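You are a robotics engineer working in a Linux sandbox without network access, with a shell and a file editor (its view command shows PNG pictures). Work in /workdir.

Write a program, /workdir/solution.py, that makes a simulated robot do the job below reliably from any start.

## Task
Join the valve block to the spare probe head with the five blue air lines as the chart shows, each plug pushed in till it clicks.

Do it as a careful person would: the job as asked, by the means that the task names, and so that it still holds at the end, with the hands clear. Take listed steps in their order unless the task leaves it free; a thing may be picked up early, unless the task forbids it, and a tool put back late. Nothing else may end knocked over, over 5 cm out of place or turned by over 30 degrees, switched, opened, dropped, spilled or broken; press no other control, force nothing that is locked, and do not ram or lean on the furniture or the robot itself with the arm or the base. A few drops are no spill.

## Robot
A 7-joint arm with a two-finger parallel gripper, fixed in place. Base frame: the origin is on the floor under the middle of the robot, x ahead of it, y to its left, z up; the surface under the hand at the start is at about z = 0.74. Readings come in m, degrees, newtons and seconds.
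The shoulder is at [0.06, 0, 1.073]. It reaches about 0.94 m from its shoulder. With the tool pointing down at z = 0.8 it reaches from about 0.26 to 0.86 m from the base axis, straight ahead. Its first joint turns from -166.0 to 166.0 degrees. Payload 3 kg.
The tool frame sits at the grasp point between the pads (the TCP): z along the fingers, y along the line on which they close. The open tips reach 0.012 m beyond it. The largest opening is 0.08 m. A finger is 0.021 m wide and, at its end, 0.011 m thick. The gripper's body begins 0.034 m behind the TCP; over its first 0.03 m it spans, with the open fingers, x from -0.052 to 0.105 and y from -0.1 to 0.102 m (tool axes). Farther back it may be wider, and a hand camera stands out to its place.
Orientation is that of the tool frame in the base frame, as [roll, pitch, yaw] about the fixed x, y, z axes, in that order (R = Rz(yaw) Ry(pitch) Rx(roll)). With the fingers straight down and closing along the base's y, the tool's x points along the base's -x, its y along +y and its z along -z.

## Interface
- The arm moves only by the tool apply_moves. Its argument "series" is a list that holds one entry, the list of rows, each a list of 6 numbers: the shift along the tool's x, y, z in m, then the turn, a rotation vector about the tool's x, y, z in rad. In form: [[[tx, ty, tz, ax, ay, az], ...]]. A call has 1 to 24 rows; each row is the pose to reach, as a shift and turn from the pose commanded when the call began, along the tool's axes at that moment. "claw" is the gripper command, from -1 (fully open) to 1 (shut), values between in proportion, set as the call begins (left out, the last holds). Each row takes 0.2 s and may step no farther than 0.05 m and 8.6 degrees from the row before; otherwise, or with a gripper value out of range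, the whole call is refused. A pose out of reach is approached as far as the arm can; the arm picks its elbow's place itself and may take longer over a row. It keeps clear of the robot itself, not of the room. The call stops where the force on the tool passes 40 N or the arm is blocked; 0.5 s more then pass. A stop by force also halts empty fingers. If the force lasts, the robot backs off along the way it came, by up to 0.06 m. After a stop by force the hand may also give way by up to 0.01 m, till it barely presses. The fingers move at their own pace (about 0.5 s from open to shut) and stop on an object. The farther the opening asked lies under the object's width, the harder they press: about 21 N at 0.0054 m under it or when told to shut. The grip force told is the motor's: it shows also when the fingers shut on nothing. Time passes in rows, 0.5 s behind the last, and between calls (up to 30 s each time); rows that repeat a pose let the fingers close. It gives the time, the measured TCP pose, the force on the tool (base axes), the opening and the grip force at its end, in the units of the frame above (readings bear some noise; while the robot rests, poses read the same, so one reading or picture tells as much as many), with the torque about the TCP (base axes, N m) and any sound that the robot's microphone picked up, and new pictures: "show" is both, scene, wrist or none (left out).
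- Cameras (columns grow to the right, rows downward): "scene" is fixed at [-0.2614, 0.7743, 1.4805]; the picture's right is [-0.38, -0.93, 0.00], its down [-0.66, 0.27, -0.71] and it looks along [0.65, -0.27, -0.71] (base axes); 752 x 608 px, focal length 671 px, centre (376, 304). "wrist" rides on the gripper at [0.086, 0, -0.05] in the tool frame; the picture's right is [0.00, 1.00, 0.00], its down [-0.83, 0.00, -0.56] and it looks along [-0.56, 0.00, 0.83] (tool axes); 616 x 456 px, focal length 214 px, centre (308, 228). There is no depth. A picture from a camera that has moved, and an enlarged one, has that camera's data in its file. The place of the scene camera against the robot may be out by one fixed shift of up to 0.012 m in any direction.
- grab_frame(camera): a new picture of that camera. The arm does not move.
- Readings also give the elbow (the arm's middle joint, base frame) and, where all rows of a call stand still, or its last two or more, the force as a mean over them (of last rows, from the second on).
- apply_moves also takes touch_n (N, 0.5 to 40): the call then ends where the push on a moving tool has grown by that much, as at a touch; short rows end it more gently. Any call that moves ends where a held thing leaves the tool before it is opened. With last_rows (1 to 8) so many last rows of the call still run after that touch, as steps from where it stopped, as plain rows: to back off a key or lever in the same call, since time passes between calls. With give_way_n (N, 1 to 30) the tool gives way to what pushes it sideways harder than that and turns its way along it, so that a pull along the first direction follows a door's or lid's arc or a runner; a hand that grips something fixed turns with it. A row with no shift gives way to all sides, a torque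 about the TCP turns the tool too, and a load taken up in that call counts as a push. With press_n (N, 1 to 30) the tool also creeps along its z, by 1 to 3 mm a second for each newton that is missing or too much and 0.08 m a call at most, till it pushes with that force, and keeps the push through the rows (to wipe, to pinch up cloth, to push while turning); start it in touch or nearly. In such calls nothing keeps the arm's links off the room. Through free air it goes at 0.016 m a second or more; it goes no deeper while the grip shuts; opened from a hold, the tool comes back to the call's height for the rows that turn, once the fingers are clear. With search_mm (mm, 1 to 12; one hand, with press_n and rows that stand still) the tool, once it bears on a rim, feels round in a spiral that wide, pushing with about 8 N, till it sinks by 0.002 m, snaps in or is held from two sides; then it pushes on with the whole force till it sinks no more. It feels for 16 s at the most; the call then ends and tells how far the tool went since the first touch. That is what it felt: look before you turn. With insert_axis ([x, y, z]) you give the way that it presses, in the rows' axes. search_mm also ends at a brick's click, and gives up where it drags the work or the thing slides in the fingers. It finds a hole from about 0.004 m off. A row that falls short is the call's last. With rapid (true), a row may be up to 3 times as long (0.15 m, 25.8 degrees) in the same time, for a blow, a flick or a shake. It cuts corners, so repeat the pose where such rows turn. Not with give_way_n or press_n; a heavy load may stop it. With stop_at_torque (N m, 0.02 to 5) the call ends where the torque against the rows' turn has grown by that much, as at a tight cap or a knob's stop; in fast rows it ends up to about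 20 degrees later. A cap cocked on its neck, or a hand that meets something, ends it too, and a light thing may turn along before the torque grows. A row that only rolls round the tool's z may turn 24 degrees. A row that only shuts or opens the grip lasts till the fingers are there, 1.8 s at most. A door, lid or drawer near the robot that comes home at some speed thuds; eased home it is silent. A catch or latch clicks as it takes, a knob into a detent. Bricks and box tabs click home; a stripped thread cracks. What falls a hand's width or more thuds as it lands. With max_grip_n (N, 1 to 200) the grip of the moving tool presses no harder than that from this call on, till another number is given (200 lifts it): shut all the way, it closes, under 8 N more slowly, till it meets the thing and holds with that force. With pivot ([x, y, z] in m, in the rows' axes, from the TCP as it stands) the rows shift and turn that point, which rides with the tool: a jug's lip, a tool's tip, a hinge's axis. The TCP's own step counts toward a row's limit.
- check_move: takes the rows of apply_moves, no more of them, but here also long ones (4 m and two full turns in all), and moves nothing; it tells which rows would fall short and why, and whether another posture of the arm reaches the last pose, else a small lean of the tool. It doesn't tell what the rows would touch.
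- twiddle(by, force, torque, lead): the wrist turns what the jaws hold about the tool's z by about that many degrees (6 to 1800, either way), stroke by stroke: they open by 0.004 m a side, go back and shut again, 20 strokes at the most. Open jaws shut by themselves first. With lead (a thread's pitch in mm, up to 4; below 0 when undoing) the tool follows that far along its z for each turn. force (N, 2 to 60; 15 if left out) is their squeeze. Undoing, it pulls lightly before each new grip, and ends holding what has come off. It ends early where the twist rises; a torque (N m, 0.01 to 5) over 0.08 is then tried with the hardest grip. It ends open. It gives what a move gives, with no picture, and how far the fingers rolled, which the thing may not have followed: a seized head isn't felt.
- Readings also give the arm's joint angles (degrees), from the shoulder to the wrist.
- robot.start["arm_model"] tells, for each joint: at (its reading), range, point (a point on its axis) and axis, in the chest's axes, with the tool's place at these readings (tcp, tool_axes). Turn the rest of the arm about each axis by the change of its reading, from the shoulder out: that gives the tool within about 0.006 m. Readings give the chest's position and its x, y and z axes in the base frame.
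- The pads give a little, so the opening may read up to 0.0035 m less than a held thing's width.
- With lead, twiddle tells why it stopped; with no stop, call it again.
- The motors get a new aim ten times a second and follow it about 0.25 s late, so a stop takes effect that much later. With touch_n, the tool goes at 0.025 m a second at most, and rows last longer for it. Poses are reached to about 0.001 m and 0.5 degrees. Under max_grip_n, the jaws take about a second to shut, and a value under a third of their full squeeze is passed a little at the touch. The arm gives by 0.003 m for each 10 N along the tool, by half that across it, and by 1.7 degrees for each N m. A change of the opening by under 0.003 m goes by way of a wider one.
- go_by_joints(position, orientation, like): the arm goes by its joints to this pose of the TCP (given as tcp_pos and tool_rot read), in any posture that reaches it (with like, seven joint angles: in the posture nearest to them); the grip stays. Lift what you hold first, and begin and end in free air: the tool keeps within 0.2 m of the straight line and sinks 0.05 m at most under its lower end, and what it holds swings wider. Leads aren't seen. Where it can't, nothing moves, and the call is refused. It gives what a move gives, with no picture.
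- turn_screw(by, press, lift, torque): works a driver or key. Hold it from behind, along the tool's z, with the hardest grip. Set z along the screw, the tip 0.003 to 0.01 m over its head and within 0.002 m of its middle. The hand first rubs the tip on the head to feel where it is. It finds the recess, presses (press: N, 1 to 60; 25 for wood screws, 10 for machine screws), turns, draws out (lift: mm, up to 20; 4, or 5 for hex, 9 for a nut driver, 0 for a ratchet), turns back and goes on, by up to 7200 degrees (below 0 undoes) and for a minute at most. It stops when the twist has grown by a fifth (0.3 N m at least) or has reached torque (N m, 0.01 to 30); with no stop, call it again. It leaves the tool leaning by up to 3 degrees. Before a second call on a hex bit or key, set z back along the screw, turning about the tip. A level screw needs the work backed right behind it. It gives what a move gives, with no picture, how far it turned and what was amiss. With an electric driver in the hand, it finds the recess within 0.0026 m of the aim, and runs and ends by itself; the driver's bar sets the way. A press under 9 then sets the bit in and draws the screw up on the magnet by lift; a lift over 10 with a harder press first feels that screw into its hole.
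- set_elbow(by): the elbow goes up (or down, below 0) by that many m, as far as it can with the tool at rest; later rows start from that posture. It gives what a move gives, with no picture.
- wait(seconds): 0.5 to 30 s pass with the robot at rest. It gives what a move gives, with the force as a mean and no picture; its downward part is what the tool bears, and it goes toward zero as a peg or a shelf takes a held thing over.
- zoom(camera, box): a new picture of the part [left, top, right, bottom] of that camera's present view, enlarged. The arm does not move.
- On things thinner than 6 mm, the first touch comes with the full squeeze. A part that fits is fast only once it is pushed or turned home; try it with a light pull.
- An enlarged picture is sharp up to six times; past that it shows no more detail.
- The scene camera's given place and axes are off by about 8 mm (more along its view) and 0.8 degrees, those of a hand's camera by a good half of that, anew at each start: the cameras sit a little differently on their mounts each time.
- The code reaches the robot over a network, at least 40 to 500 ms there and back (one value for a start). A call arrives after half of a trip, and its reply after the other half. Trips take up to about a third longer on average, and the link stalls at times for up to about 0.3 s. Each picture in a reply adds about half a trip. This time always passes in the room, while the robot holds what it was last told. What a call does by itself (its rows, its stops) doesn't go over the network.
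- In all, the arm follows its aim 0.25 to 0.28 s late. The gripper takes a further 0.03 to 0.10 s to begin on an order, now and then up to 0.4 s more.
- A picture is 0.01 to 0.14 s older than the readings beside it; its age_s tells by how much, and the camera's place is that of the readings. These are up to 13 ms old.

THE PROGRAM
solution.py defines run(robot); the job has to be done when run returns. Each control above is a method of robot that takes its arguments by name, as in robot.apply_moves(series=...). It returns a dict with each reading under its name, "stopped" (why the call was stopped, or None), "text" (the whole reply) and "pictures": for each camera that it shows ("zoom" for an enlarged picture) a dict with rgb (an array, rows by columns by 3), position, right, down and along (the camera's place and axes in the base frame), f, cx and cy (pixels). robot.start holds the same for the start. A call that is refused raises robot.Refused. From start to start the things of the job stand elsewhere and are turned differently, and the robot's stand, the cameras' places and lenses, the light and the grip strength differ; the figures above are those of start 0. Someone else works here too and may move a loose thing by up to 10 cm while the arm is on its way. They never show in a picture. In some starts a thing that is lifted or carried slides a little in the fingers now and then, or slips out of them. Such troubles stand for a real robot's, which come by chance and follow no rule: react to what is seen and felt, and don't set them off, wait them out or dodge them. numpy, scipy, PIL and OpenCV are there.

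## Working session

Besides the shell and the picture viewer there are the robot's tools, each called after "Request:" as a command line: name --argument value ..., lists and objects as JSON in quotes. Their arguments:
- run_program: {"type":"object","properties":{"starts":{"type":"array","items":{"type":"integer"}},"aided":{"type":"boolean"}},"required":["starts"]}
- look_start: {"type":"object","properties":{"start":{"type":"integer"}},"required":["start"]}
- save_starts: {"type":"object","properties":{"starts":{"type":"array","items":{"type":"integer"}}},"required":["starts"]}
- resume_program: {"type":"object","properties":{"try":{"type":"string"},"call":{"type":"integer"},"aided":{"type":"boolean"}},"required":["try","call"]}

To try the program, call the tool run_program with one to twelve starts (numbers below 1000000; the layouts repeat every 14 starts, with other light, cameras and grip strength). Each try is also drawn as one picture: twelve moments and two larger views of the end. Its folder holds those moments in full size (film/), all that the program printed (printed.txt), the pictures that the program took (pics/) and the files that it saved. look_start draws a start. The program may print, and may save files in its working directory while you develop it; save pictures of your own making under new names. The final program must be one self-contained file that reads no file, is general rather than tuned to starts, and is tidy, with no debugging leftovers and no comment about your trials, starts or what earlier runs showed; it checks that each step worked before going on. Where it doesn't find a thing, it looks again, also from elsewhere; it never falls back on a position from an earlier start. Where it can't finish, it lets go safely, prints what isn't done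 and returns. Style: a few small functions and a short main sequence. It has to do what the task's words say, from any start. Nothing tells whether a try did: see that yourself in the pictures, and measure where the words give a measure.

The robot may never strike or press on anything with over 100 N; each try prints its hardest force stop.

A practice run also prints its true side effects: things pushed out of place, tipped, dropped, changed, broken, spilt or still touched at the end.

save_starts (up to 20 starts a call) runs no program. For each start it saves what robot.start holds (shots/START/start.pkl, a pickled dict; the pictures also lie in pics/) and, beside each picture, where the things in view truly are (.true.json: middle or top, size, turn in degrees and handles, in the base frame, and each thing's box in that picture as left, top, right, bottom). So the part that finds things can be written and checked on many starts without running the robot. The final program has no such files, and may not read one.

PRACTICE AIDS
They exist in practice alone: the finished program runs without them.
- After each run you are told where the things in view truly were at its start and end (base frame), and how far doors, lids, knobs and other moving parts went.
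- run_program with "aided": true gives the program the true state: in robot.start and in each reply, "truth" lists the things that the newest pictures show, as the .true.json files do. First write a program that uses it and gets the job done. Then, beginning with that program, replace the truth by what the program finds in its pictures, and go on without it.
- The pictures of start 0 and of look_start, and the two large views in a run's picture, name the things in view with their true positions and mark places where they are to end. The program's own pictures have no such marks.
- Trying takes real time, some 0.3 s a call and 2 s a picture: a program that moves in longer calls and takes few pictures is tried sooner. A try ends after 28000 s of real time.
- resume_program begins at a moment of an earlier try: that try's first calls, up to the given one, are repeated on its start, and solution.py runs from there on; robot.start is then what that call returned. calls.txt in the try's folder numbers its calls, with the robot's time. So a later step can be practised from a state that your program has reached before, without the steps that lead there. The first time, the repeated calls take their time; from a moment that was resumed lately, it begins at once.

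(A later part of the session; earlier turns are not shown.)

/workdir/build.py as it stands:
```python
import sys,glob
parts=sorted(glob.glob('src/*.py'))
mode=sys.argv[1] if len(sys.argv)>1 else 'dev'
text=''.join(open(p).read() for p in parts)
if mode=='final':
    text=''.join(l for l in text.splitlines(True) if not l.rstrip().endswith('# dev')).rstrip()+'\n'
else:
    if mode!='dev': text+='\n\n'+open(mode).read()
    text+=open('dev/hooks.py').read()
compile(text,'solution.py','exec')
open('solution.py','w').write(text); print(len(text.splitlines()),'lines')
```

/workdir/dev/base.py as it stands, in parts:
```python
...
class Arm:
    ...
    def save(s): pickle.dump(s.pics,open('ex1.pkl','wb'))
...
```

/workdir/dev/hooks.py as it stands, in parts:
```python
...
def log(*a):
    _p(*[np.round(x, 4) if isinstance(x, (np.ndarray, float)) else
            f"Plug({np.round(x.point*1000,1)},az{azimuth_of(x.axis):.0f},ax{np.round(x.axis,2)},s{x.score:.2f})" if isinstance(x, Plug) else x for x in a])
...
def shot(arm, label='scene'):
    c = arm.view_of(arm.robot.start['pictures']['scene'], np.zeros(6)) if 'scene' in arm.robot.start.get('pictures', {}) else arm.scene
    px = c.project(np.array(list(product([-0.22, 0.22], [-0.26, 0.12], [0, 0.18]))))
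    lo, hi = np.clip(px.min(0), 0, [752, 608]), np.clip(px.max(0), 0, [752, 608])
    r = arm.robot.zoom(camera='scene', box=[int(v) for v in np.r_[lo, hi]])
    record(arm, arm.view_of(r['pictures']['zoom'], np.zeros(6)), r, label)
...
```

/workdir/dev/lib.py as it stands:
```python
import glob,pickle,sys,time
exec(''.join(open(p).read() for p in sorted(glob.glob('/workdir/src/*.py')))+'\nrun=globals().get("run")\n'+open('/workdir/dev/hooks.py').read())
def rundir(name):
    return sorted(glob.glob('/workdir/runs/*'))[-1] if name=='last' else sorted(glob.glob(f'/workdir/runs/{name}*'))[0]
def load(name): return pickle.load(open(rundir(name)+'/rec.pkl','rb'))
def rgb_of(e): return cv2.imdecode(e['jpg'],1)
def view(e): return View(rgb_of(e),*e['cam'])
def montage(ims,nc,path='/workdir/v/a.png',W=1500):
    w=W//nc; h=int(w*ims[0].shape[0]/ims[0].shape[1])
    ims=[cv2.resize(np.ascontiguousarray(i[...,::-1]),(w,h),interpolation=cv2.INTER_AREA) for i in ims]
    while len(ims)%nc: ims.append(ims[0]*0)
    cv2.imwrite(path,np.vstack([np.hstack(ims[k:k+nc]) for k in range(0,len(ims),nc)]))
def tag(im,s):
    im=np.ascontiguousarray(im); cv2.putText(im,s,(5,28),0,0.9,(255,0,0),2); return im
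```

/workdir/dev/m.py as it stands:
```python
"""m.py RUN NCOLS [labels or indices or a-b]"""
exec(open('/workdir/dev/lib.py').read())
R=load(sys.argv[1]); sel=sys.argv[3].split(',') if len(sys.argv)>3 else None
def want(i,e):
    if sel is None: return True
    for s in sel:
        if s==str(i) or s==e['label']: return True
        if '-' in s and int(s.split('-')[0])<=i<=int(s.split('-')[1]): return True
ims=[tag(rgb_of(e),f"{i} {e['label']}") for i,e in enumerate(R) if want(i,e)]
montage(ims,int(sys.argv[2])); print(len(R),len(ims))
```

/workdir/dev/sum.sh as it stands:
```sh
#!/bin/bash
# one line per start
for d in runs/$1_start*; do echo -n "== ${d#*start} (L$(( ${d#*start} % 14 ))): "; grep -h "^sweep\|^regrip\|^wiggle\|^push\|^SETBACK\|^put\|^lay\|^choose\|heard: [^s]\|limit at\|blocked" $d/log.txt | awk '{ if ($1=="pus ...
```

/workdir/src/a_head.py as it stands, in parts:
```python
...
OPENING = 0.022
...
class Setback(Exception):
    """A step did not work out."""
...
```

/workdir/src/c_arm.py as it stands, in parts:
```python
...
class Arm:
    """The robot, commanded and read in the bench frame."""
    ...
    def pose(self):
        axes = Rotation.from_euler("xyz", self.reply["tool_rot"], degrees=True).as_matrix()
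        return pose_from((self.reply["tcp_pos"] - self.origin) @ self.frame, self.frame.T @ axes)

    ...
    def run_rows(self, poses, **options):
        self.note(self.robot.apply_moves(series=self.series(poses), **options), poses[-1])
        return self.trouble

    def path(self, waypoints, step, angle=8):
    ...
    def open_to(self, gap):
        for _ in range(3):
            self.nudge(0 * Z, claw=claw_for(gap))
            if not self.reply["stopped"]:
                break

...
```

View /workdir/v/a.png

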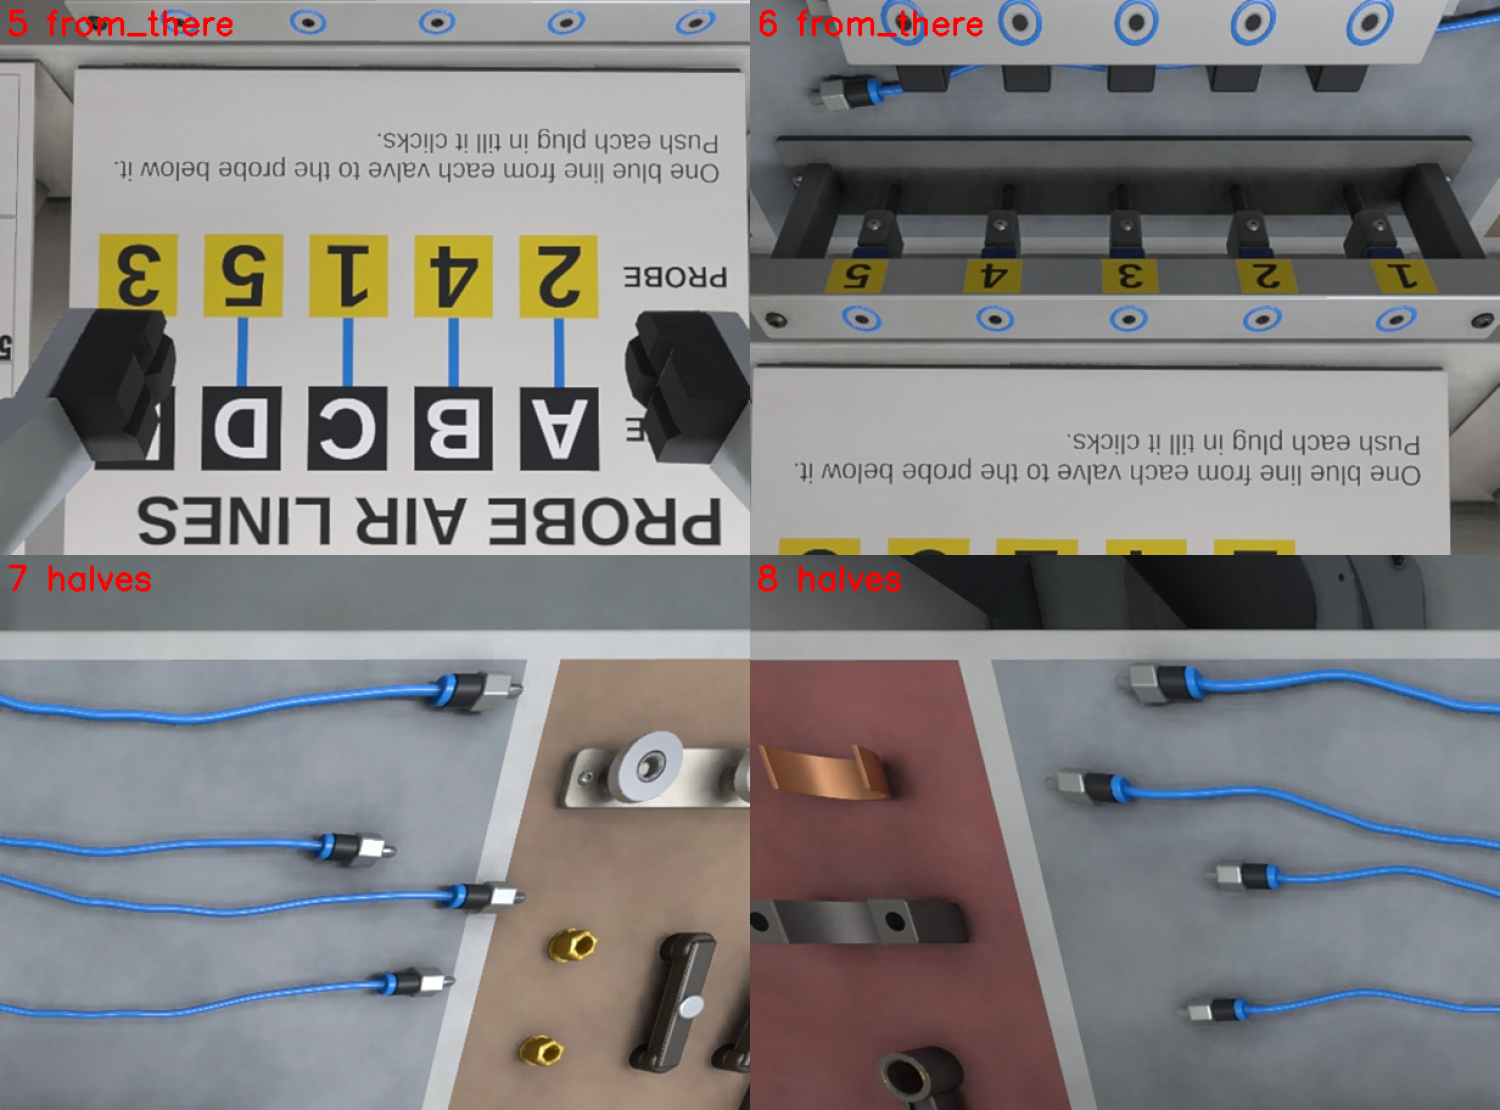

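```bash
cd /workdir && grep -l "left the tool" runs/0[23]*/log.txt | while read f; do echo "$f"; grep "left the tool" $f | sed 's/ q \[.*el [0-9.]*//; s/  */ /g' | cut -c1-150; done; echo; grep -h "^held" runs/03[4-8]*/log.txt | awk '{print int($(NF-1)+10.5)-10}' | sort -n | uniq -c | tr '\n' ';'; echo; grep -h "^SETBACK" runs/03[3-8]*/log.txt | sort | uniq -c | sort -rn
```

```text
runs/022_start16/log.txt
 [113 run] [-163.1 45.4 56.1] [60 45 11] miss 10.1 0.7 F [-0.3 -0.3 0. ] gap 0.1 stopped in row 8: the held thing left the tool
runs/025_start30/log.txt
 [660 draw] [-194.9 5.5 58.4] [10 15 12] miss 200.1 87.2 F [ 0.2 -0.8 -0.7] gap 0.0 stopped in row 2: the held thing left the tool
 [794 draw] [-195.6 12.5 39.8] [20 15 12] miss 13.4 0.1 F [0.4 0.3 0.6] gap 0.0 stopped in row 3: the held thing left the tool
runs/035_start67/log.txt
 [1136 insert] [ 61.8 86.8 134.6] [-105 -40 0] miss 17.0 0.1 F [ 0.6 -0.4 0.6] gap 0.1 stopped in row 7: the held thing left the tool
SETBACK a move fell short (stopped in row 7: the held thing left the tool; the commanded pose is now the measured one)
runs/038_start86/log.txt
 [762 draw] [-174. -44.6 83. ] [35 16 9] miss 135.0 58.1 F [ 0.2 -0.2 0. ] gap 0.0 stopped in row 11: the held thing left the tool

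      5 -1;    178 0;     76 1;     24 2;      4 3;      1 4;      1 5;
     26 SETBACK no plug lies where it can be taken
      8 SETBACK the fingers closed on nothing
      5 SETBACK the line is caught
      2 SETBACK the plug is not where it was seen
      2 SETBACK the plug did not click
      2 SETBACK the line's far end is not in view
      2 SETBACK a move fell short (out of reach)
      1 SETBACK the line has slipped out of the fingers
      1 SETBACK a move fell short (stopped in row 7: the held thing left the tool; the commanded pose is now the measured one)
```

```bash
cd /workdir && cat > dev/e12.py <<'E'
_RNG = [None]
_move = Arm.move
def _drop(arm, name):
    log("DROP", name, np.round(arm.pose[:3] * 1000))
    arm.open_to(OPENING); arm.open_to(0)
    shot(arm, "drop " + name)
    raise Setback("emulated slip " + name)
def move(self, *waypoints, **options):
    f = _sys._getframe(1); names = []
    while f is not None and len(names) < 4: names.append(f.f_code.co_name); f = f.f_back
    name = next((n for n in names if n in ("lift_line", "plug_valve", "plug_probe")), None)
    if _RNG[0] is None: _RNG[0] = np.random.default_rng(int(abs(sum(self.robot.start["wrist_force"]) * 1000 + self.robot.start["tcp_pos"][0] * 1e4)))
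    if name and self.gap > 0.008 and self.gap < 0.015 and "push_home" not in names and "sweep_in" not in names and _RNG[0].random() < 0.12 and COUNT[0] < 3:
        COUNT[0] += 1
        poses = self.path(waypoints, 0.02)
        poses = poses[:max(2, int(len(poses) * _RNG[0].uniform(0.2, 1)))]
        for first in range(0, len(poses), 24): self.run_rows(poses[first:first + 24])
        _drop(self, name + ("/insert" if "insert" in names else ""))
    return _move(self, *waypoints, **options)
COUNT = [0]
Arm.move = move
E
python build.py dev/e12.py
```

```text
1273 lines
```

Request:
run_program --starts '[60,61,62,63,64,65,66,68]'

```text
start 60: the program ran to its end; ended at 1250 s after 652 calls; force stops 0; side effects: none; picture: runs/039_start60/film.png
truly, at the start (base frame, m): blue air line middle [0.153, 0.475, 0.743]; air line plug middle [0.032, 0.593, 0.746], turned 133.0 degrees; air line plug middle [0.27, 0.353, 0.746], turned 127.0 degrees; blue air line middle [0.207, 0.475, 0.743]; air line plug middle [0.081, 0.588, 0.746], turned 135.0 degrees; air line plug middle [0.328, 0.357, 0.746], turned 129.0 degrees; blue air line middle [0.22, 0.52, 0.743]; air line plug middle [0.097, 0.636, 0.746], turned 134.0 degrees; air line plug middle [0.339, 0.4, 0.746], turned 128.0 degrees; blue air line middle [0.271, 0.519, 0.743]; air line plug middle [0.148, 0.634, 0.746], turned 134.0 degrees; air line plug middle [0.39, 0.399, 0.746], turned 128.0 degrees; blue air line middle [0.228, 0.583, 0.743]; air line plug middle [0.096, 0.687, 0.746], turned 139.0 degrees; air line plug middle [0.357, 0.473, 0.746], turned 133.0 degrees; bearing shell middle [0.394, 0.257, 0.75], turned -45.0 degrees
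truly, at the end (base frame, m): blue air line middle [0.404, 0.591, 0.861]; air line plug middle [0.403, 0.545, 0.787], turned -4.0 degrees; air line plug middle [0.402, 0.68, 0.862], turned -97.0 degrees; blue air line middle [0.321, 0.721, 0.847]; air line plug middle [0.267, 0.681, 0.785], turned 173.0 degrees; air line plug middle [0.356, 0.725, 0.862], turned -155.0 degrees; blue air line middle [0.378, 0.643, 0.863]; air line plug middle [0.447, 0.635, 0.861], turned -152.0 degrees; air line plug middle [0.3, 0.646, 0.786], turned 74.0 degrees; blue air line middle [0.33, 0.678, 0.851]; air line plug middle [0.311, 0.77, 0.861], turned 89.0 degrees; air line plug middle [0.335, 0.613, 0.786], turned 168.0 degrees; blue air line middle [0.454, 0.566, 0.849]; air line plug middle [0.368, 0.579, 0.786], turned 1.0 degrees; air line plug middle [0.492, 0.589, 0.862], turned -92.0 degrees; spring retainer middle [-0.003, 0.653, 0.757], turned -45.0 degrees
Line E-3: emulated slip plug_valve.
Line E-3: emulated slip plug_valve.
Line B-4: a move fell short (out of reach).
Line B-4: the fingers do not get down beside the plug.
Line B-4: the plug is unclear from close by.
Line A-2: emulated slip plug_valve.
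All five lines are joined.
real time 1762

start 61: the program ran to its end; ended at 1024 s after 584 calls; force stops 0; side effects: none; picture: runs/039_start61/film.png
truly, at the start (base frame, m): blue air line middle [0.066, 0.501, 0.743]; air line plug middle [-0.037, 0.633, 0.746], turned 132.0 degrees; air line plug middle [0.156, 0.361, 0.746], turned 124.0 degrees; blue air line middle [0.133, 0.407, 0.744]; air line plug middle [0.024, 0.535, 0.747], turned -12.0 degrees; air line plug middle [0.242, 0.279, 0.746], turned 88.0 degrees; blue air line middle [0.132, 0.48, 0.743]; air line plug middle [0.01, 0.598, 0.746], turned 133.0 degrees; air line plug middle [0.249, 0.359, 0.746], turned 123.0 degrees; blue air line middle [0.192, 0.467, 0.743]; air line plug middle [0.069, 0.583, 0.746], turned 134.0 degrees; air line plug middle [0.31, 0.347, 0.746], turned 128.0 degrees; blue air line middle [0.248, 0.521, 0.743]; air line plug middle [0.116, 0.627, 0.746], turned 143.0 degrees; air line plug middle [0.38, 0.415, 0.746], turned 143.0 degrees; spring retainer middle [-0.109, 0.618, 0.757], turned -45.0 degrees
truly, at the end (base frame, m): blue air line middle [0.329, 0.587, 0.888]; air line plug middle [0.386, 0.554, 0.862], turned 85.0 degrees; air line plug middle [0.263, 0.544, 0.786], turned -171.0 degrees; blue air line middle [0.324, 0.605, 0.862]; air line plug middle [0.296, 0.644, 0.862], turned 95.0 degrees; air line plug middle [0.297, 0.51, 0.785], turned -155.0 degrees; blue air line middle [0.221, 0.641, 0.844]; air line plug middle [0.205, 0.735, 0.861], turned 152.0 degrees; air line plug middle [0.228, 0.578, 0.786], turned -124.0 degrees; blue air line middle [0.28, 0.642, 0.877]; air line plug middle [0.34, 0.599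, 0.864], turned 76.0 degrees; air line plug middle [0.195, 0.611, 0.786], turned -174.0 degrees; blue air line middle [0.199, 0.705, 0.887]; air line plug middle [0.25, 0.69, 0.861], turned 87.0 degrees; air line plug middle [0.161, 0.645, 0.785], turned -162.0 degrees; spring retainer middle [-0.109, 0.618, 0.757], turned -45.0 degrees
Line E-3: emulated slip lift_line.
Line C-1: emulated slip plug_valve.
Line C-1: emulated slip lift_line.
All five lines are joined.
real time 1558

start 62: the program ran to its end; ended at 1312 s after 714 calls; force stops 0; side effects: none; picture: runs/039_start62/film.png
truly, at the start (base frame, m): blue air line middle [0.056, 0.447, 0.743]; air line plug middle [-0.064, 0.566, 0.746], turned 132.0 degrees; air line plug middle [0.171, 0.324, 0.746], turned 127.0 degrees; blue air line middle [0.116, 0.453, 0.743]; air line plug middle [-0.004, 0.572, 0.746], turned 132.0 degrees; air line plug middle [0.232, 0.331, 0.746], turned 127.0 degrees; blue air line middle [0.15, 0.492, 0.743]; air line plug middle [0.017, 0.596, 0.746], turned 138.0 degrees; air line plug middle [0.279, 0.384, 0.746], turned 131.0 degrees; blue air line middle [0.093, 0.576, 0.743]; air line plug middle [-0.027, 0.695, 0.746], turned 133.0 degrees; air line plug middle [0.207, 0.452, 0.746], turned 124.0 degrees; blue air line middle [0.123, 0.608, 0.743]; air line plug middle [0.013, 0.736, 0.746], turned 128.0 degrees; air line plug middle [0.229, 0.477, 0.746], turned 122.0 degrees; spring retainer middle [-0.144, 0.653, 0.757], turned -45.0 degrees
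truly, at the end (base frame, m): blue air line middle [0.31, 0.599, 0.871]; air line plug middle [0.351, 0.589, 0.861], turned 20.0 degrees; air line plug middle [0.227, 0.579, 0.786], turned -178.0 degrees; blue air line middle [0.299, 0.615, 0.873]; air line plug middle [0.26, 0.68, 0.862], turned 90.0 degrees; air line plug middle [0.262, 0.545, 0.785], turned 113.0 degrees; blue air line middle [0.214, 0.686, 0.867]; air line plug middle [0.193, 0.613, 0.785], turned 11.0 degrees; air line plug middle [0.17, 0.77, 0.861], turned -92.0 degrees; blue air line middle [0.163, 0.742, 0.886]; air line plug middle [0.215, 0.725, 0.863], turned 82.0 degrees; air line plug middle [0.125, 0.681, 0.786], turned -167.0 degrees; blue air line middle [0.237, 0.676, 0.884]; air line plug middle [0.159, 0.647, 0.785], turned 16.0 degrees; air line plug middle [0.306, 0.635, 0.861], turned -93.0 degrees; spring retainer middle [-0.144, 0.653, 0.757], turned -45.0 degrees
Line E-3: emulated slip plug_valve/insert.
Line E-3: emulated slip plug_probe/insert.
Line E-3: the line's far end is not in view.
Line E-3: the line's far end is not in view.
Line E-3: emulated slip lift_line.
Line D-5: the plug is not where it was seen.
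Line B-4: the plug is unclear from close by.
All five lines are joined.
real time 2002

start 63: the program ran to its end; ended at 920 s after 542 calls; force stops 0; side effects: none; picture: runs/039_start63/film.png
truly, at the start (base frame, m): blue air line middle [0.136, 0.428, 0.743]; air line plug middle [0.016, 0.548, 0.746], turned 132.0 degrees; air line plug middle [0.251, 0.305, 0.746], turned 127.0 degrees; blue air line middle [0.228, 0.423, 0.744]; air line plug middle [0.105, 0.536, 0.746], turned 3.0 degrees; air line plug middle [0.358, 0.315, 0.746], turned 103.0 degrees; blue air line middle [0.159, 0.498, 0.744]; air line plug middle [0.029, 0.605, 0.746], turned 122.0 degrees; air line plug middle [0.291, 0.4, 0.747], turned -24.0 degrees; blue air line middle [0.241, 0.499, 0.743]; air line plug middle [0.12, 0.617, 0.746], turned 132.0 degrees; air line plug middle [0.357, 0.377, 0.746], turned 127.0 degrees; blue air line middle [0.244, 0.559, 0.743]; air line plug middle [0.131, 0.684, 0.746], turned 129.0 degrees; air line plug middle [0.353, 0.43, 0.746], turned 123.0 degrees; bearing shell middle [0.358, 0.222, 0.75], turned -45.0 degrees
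truly, at the end (base frame, m): blue air line middle [0.43, 0.535, 0.847]; air line plug middle [0.334, 0.544, 0.785], turned 120.0 degrees; air line plug middle [0.457, 0.554, 0.861], turned 147.0 degrees; blue air line middle [0.297, 0.644, 0.845]; air line plug middle [0.299, 0.578, 0.785], turned 170.0 degrees; air line plug middle [0.276, 0.735, 0.862], turned -146.0 degrees; blue air line middle [0.406, 0.565, 0.854]; air line plug middle [0.367, 0.51, 0.785], turned 55.0 degrees; air line plug middle [0.367, 0.645, 0.861], turned -152.0 degrees; blue air line middle [0.341, 0.635, 0.893]; air line plug middle [0.413, 0.6, 0.862], turned 100.0 degrees; air line plug middle [0.265, 0.611, 0.785], turned -160.0 degrees; blue air line middle [0.275, 0.708, 0.883]; air line plug middle [0.321, 0.69, 0.862], turned 79.0 degrees; air line plug middle [0.231, 0.645, 0.786], turned -171.0 degrees; spring retainer middle [-0.038, 0.618, 0.757], turned -45.0 degrees
Line E-3: emulated slip lift_line.
Line E-3: emulated slip plug_valve.
Line C-1: emulated slip plug_valve.
All five lines are joined.
real time 1506

start 64: the program ran to its end; ended at 1592 s after 889 calls; force stops 0; side effects: none; picture: runs/039_start64/film.png
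truly, at the start (base frame, m): blue air line middle [0.112, 0.369, 0.743]; air line plug middle [-0.007, 0.489, 0.746], turned 132.0 degrees; air line plug middle [0.226, 0.245, 0.746], turned 126.0 degrees; blue air line middle [0.116, 0.445, 0.743]; air line plug middle [-0.008, 0.559, 0.746], turned 134.0 degrees; air line plug middle [0.236, 0.326, 0.746], turned 129.0 degrees; blue air line middle [0.132, 0.48, 0.743]; air line plug middle [0.01, 0.598, 0.746], turned 132.0 degrees; air line plug middle [0.249, 0.359, 0.746], turned 123.0 degrees; blue air line middle [0.169, 0.507, 0.743]; air line plug middle [0.05, 0.627, 0.746], turned 132.0 degrees; air line plug middle [0.283, 0.383, 0.746], turned 126.0 degrees; blue air line middle [0.142, 0.564, 0.743]; air line plug middle [0.015, 0.676, 0.746], turned 135.0 degrees; air line plug middle [0.264, 0.447, 0.746], turned 130.0 degrees; spring retainer middle [-0.109, 0.618, 0.757], turned -45.0 degrees
truly, at the end (base frame, m): blue air line middle [0.334, 0.555, 0.845]; air line plug middle [0.263, 0.543, 0.785], turned 137.0 degrees; air line plug middle [0.386, 0.554, 0.862], turned -147.0 degrees; blue air line middle [0.32, 0.604, 0.861]; air line plug middle [0.296, 0.644, 0.862], turned 162.0 degrees; air line plug middle [0.297, 0.51, 0.786], turned 94.0 degrees; blue air line middle [0.213, 0.663, 0.837]; air line plug middle [0.229, 0.577, 0.785], turned -41.0 degrees; air line plug middle [0.205, 0.735, 0.861], turned 156.0 degrees; blue air line middle [0.281, 0.646, 0.874]; air line plug middle [0.342, 0.6, 0.862], turned 77.0 degrees; air line plug middle [0.195, 0.611, 0.785], turned -167.0 degrees; blue air line middle [0.241, 0.678, 0.872]; air line plug middle [0.161, 0.645, 0.786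], turned 10.0 degrees; air line plug middle [0.25, 0.69, 0.862], turned -90.0 degrees; spring retainer middle [-0.109, 0.618, 0.757], turned -45.0 degrees
Line E-3: emulated slip plug_valve.
Line E-3: emulated slip plug_valve/insert.
Line D-5: the plug does not sit between the pads.
Line D-5: the line's far end is not in view.
Line D-5: the line's far end is not in view.
Line D-5: the line's far end is not in view.
Line D-5: emulated slip plug_valve.
Line C-1: the line's far end is not in view.
Line C-1: the line's far end is not in view.
Line C-1: the line's far end is not in view.
All five lines are joined.
real time 2434

start 65: the program ran to its end; ended at 1236 s after 701 calls; force stops 0; side effects: none; picture: runs/039_start65/film.png
truly, at the start (base frame, m): blue air line middle [0.06, 0.445, 0.743]; air line plug middle [-0.062, 0.562, 0.746], turned 133.0 degrees; air line plug middle [0.178, 0.325, 0.746], turned 128.0 degrees; blue air line middle [0.081, 0.471, 0.743]; air line plug middle [-0.04, 0.589, 0.746], turned 133.0 degrees; air line plug middle [0.197, 0.349, 0.746], turned 127.0 degrees; blue air line middle [0.075, 0.538, 0.743]; air line plug middle [-0.046, 0.655, 0.746], turned 133.0 degrees; air line plug middle [0.193, 0.417, 0.746], turned 127.0 degrees; blue air line middle [0.137, 0.512, 0.743]; air line plug middle [0.021, 0.635, 0.746], turned 130.0 degrees; air line plug middle [0.248, 0.385, 0.746], turned 125.0 degrees; blue air line middle [0.168, 0.552, 0.743]; air line plug middle [0.057, 0.68, 0.746], turned 128.0 degrees; air line plug middle [0.275, 0.421, 0.746], turned 122.0 degrees; spring retainer middle [-0.144, 0.653, 0.757], turned -45.0 degrees
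truly, at the end (base frame, m): blue air line middle [0.315, 0.565, 0.849]; air line plug middle [0.227, 0.579, 0.785], turned 10.0 degrees; air line plug middle [0.351, 0.589, 0.861], turned -92.0 degrees; blue air line middle [0.185, 0.71, 0.839]; air line plug middle [0.193, 0.612, 0.786], turned 170.0 degrees; air line plug middle [0.17, 0.77, 0.862], turned -6.0 degrees; blue air line middle [0.265, 0.607, 0.853]; air line plug middle [0.26, 0.68, 0.862], turned 119.0 degrees; air line plug middle [0.261, 0.545, 0.785], turned -103.0 degrees; blue air line middle [0.182, 0.73, 0.882]; air line plug middle [0.125, 0.681, 0.785], turned -106.0 degrees; air line plug middle [0.215, 0.725, 0.861], turned -32.0 degrees; blue air line middle [0.229, 0.662, 0.899]; air line plug middle [0.305, 0.634, 0.862], turned 89.0 degrees; air line plug middle [0.159, 0.647, 0.786], turned -170.0 degrees; spring retainer middle [-0.144, 0.653, 0.757], turned -45.0 degrees
Line E-3: emulated slip plug_valve/insert.
Line E-3: emulated slip plug_valve.
Line D-5: emulated slip plug_probe/insert.
Line D-5: the line's far end is not in view.
Line D-5: no plug lies where it can be taken.
Line D-5: no plug lies where it can be taken.
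Line D-5: the line's far end is not in view.
Line C-1: the fingers do not get down beside the plug.
All five lines are joined.
real time 1927

start 66: the program ran to its end; ended at 1336 s after 675 calls; force stops 0; side effects: none; picture: runs/039_start66/film.png
truly, at the start (base frame, m): blue air line middle [0.075, 0.4, 0.743]; air line plug middle [-0.047, 0.518, 0.746], turned 133.0 degrees; air line plug middle [0.192, 0.279, 0.746], turned 127.0 degrees; blue air line middle [0.067, 0.467, 0.743]; air line plug middle [-0.054, 0.585, 0.746], turned 133.0 degrees; air line plug middle [0.184, 0.345, 0.746], turned 127.0 degrees; blue air line middle [0.131, 0.474, 0.743]; air line plug middle [0.001, 0.582, 0.746], turned 137.0 degrees; air line plug middle [0.257, 0.362, 0.746], turned 132.0 degrees; blue air line middle [0.16, 0.509, 0.743]; air line plug middle [0.039, 0.626, 0.746], turned 132.0 degrees; air line plug middle [0.277, 0.387, 0.746], turned 123.0 degrees; blue air line middle [0.181, 0.56, 0.743]; air line plug middle [0.063, 0.681, 0.746], turned 131.0 degrees; air line plug middle [0.294, 0.435, 0.746], turned 126.0 degrees; connecting rod middle [0.448, 0.369, 0.75], turned -45.0 degrees
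truly, at the end (base frame, m): blue air line middle [0.332, 0.591, 0.88]; air line plug middle [0.386, 0.554, 0.862], turned 89.0 degrees; air line plug middle [0.263, 0.544, 0.787], turned -169.0 degrees; blue air line middle [0.305, 0.565, 0.842]; air line plug middle [0.296, 0.645, 0.861], turned 150.0 degrees; air line plug middle [0.296, 0.509, 0.785], turned -116.0 degrees; blue air line middle [0.227, 0.655, 0.854]; air line plug middle [0.205, 0.735, 0.862], turned 147.0 degrees; air line plug middle [0.229, 0.577, 0.785], turned -97.0 degrees; blue air line middle [0.291, 0.606, 0.863]; air line plug middle [0.341, 0.599, 0.861], turned 92.0 degrees; air line plug middle [0.195, 0.611, 0.785], turned -168.0 degrees; blue air line middle [0.228, 0.7, 0.876]; air line plug middle [0.251, 0.69, 0.861], turned 89.0 degrees; air line plug middle [0.161, 0.645, 0.787], turned 133.0 degrees; spring retainer middle [-0.109, 0.618, 0.757], turned -45.0 degrees
Line E-3: emulated slip plug_valve.
Line C-1: emulated slip plug_valve.
Line C-1: emulated slip plug_probe.
Line C-1: the line's far end is not in view.
Line C-1: the line's far end is not in view.
Line C-1: the fingers closed on nothing.
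Line A-2: the plug has slid in the fingers.
All five lines are joined.
real time 1963

start 68: the program ran to its end; ended at 1165 s after 642 calls; force stops 0; side effects: none; picture: runs/039_start68/film.png
truly, at the start (base frame, m): blue air line middle [0.198, 0.378, 0.743]; air line plug middle [0.076, 0.494, 0.746], turned 139.0 degrees; air line plug middle [0.313, 0.254, 0.746], turned 134.0 degrees; blue air line middle [0.146, 0.457, 0.743]; air line plug middle [0.009, 0.553, 0.746], turned 131.0 degrees; air line plug middle [0.273, 0.347, 0.746], turned 129.0 degrees; blue air line middle [0.172, 0.574, 0.744]; air line plug middle [0.093, 0.722, 0.746], turned 107.0 degrees; air line plug middle [0.245, 0.424, 0.746], turned 153.0 degrees; blue air line middle [0.254, 0.432, 0.744]; air line plug middle [0.15, 0.562, 0.747], turned -42.0 degrees; air line plug middle [0.334, 0.284, 0.746], turned 105.0 degrees; blue air line middle [0.187, 0.551, 0.743]; air line plug middle [0.04, 0.634, 0.746], turned 146.0 degrees; air line plug middle [0.333, 0.467, 0.746], turned 134.0 degrees; spring retainer middle [-0.038, 0.618, 0.757], turned -45.0 degrees
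truly, at the end (base frame, m): blue air line middle [0.354, 0.595, 0.854]; air line plug middle [0.266, 0.611, 0.785], turned 12.0 degrees; air line plug middle [0.412, 0.599, 0.861], turned -89.0 degrees; blue air line middle [0.393, 0.561, 0.865]; air line plug middle [0.367, 0.51, 0.785], turned -6.0 degrees; air line plug middle [0.367, 0.644, 0.862], turned -91.0 degrees; blue air line middle [0.293, 0.638, 0.856]; air line plug middle [0.232, 0.645, 0.785], turned 63.0 degrees; air line plug middle [0.321, 0.69, 0.861], turned -90.0 degrees; blue air line middle [0.405, 0.591, 0.877]; air line plug middle [0.457, 0.554, 0.861], turned 27.0 degrees; air line plug middle [0.333, 0.544, 0.785], turned -140.0 degrees; blue air line middle [0.3, 0.645, 0.86]; air line plug middle [0.3, 0.577, 0.785], turned -5.0 degrees; air line plug middle [0.277, 0.735, 0.863], turned -89.0 degrees; spring retainer middle [-0.038, 0.618, 0.757], turned -45.0 degrees
Line D-5: emulated slip plug_valve.
Line D-5: emulated slip plug_valve.
Line A-2: the plug did not click.
Line A-2: emulated slip plug_valve.
All five lines are joined.
real time 1767
```

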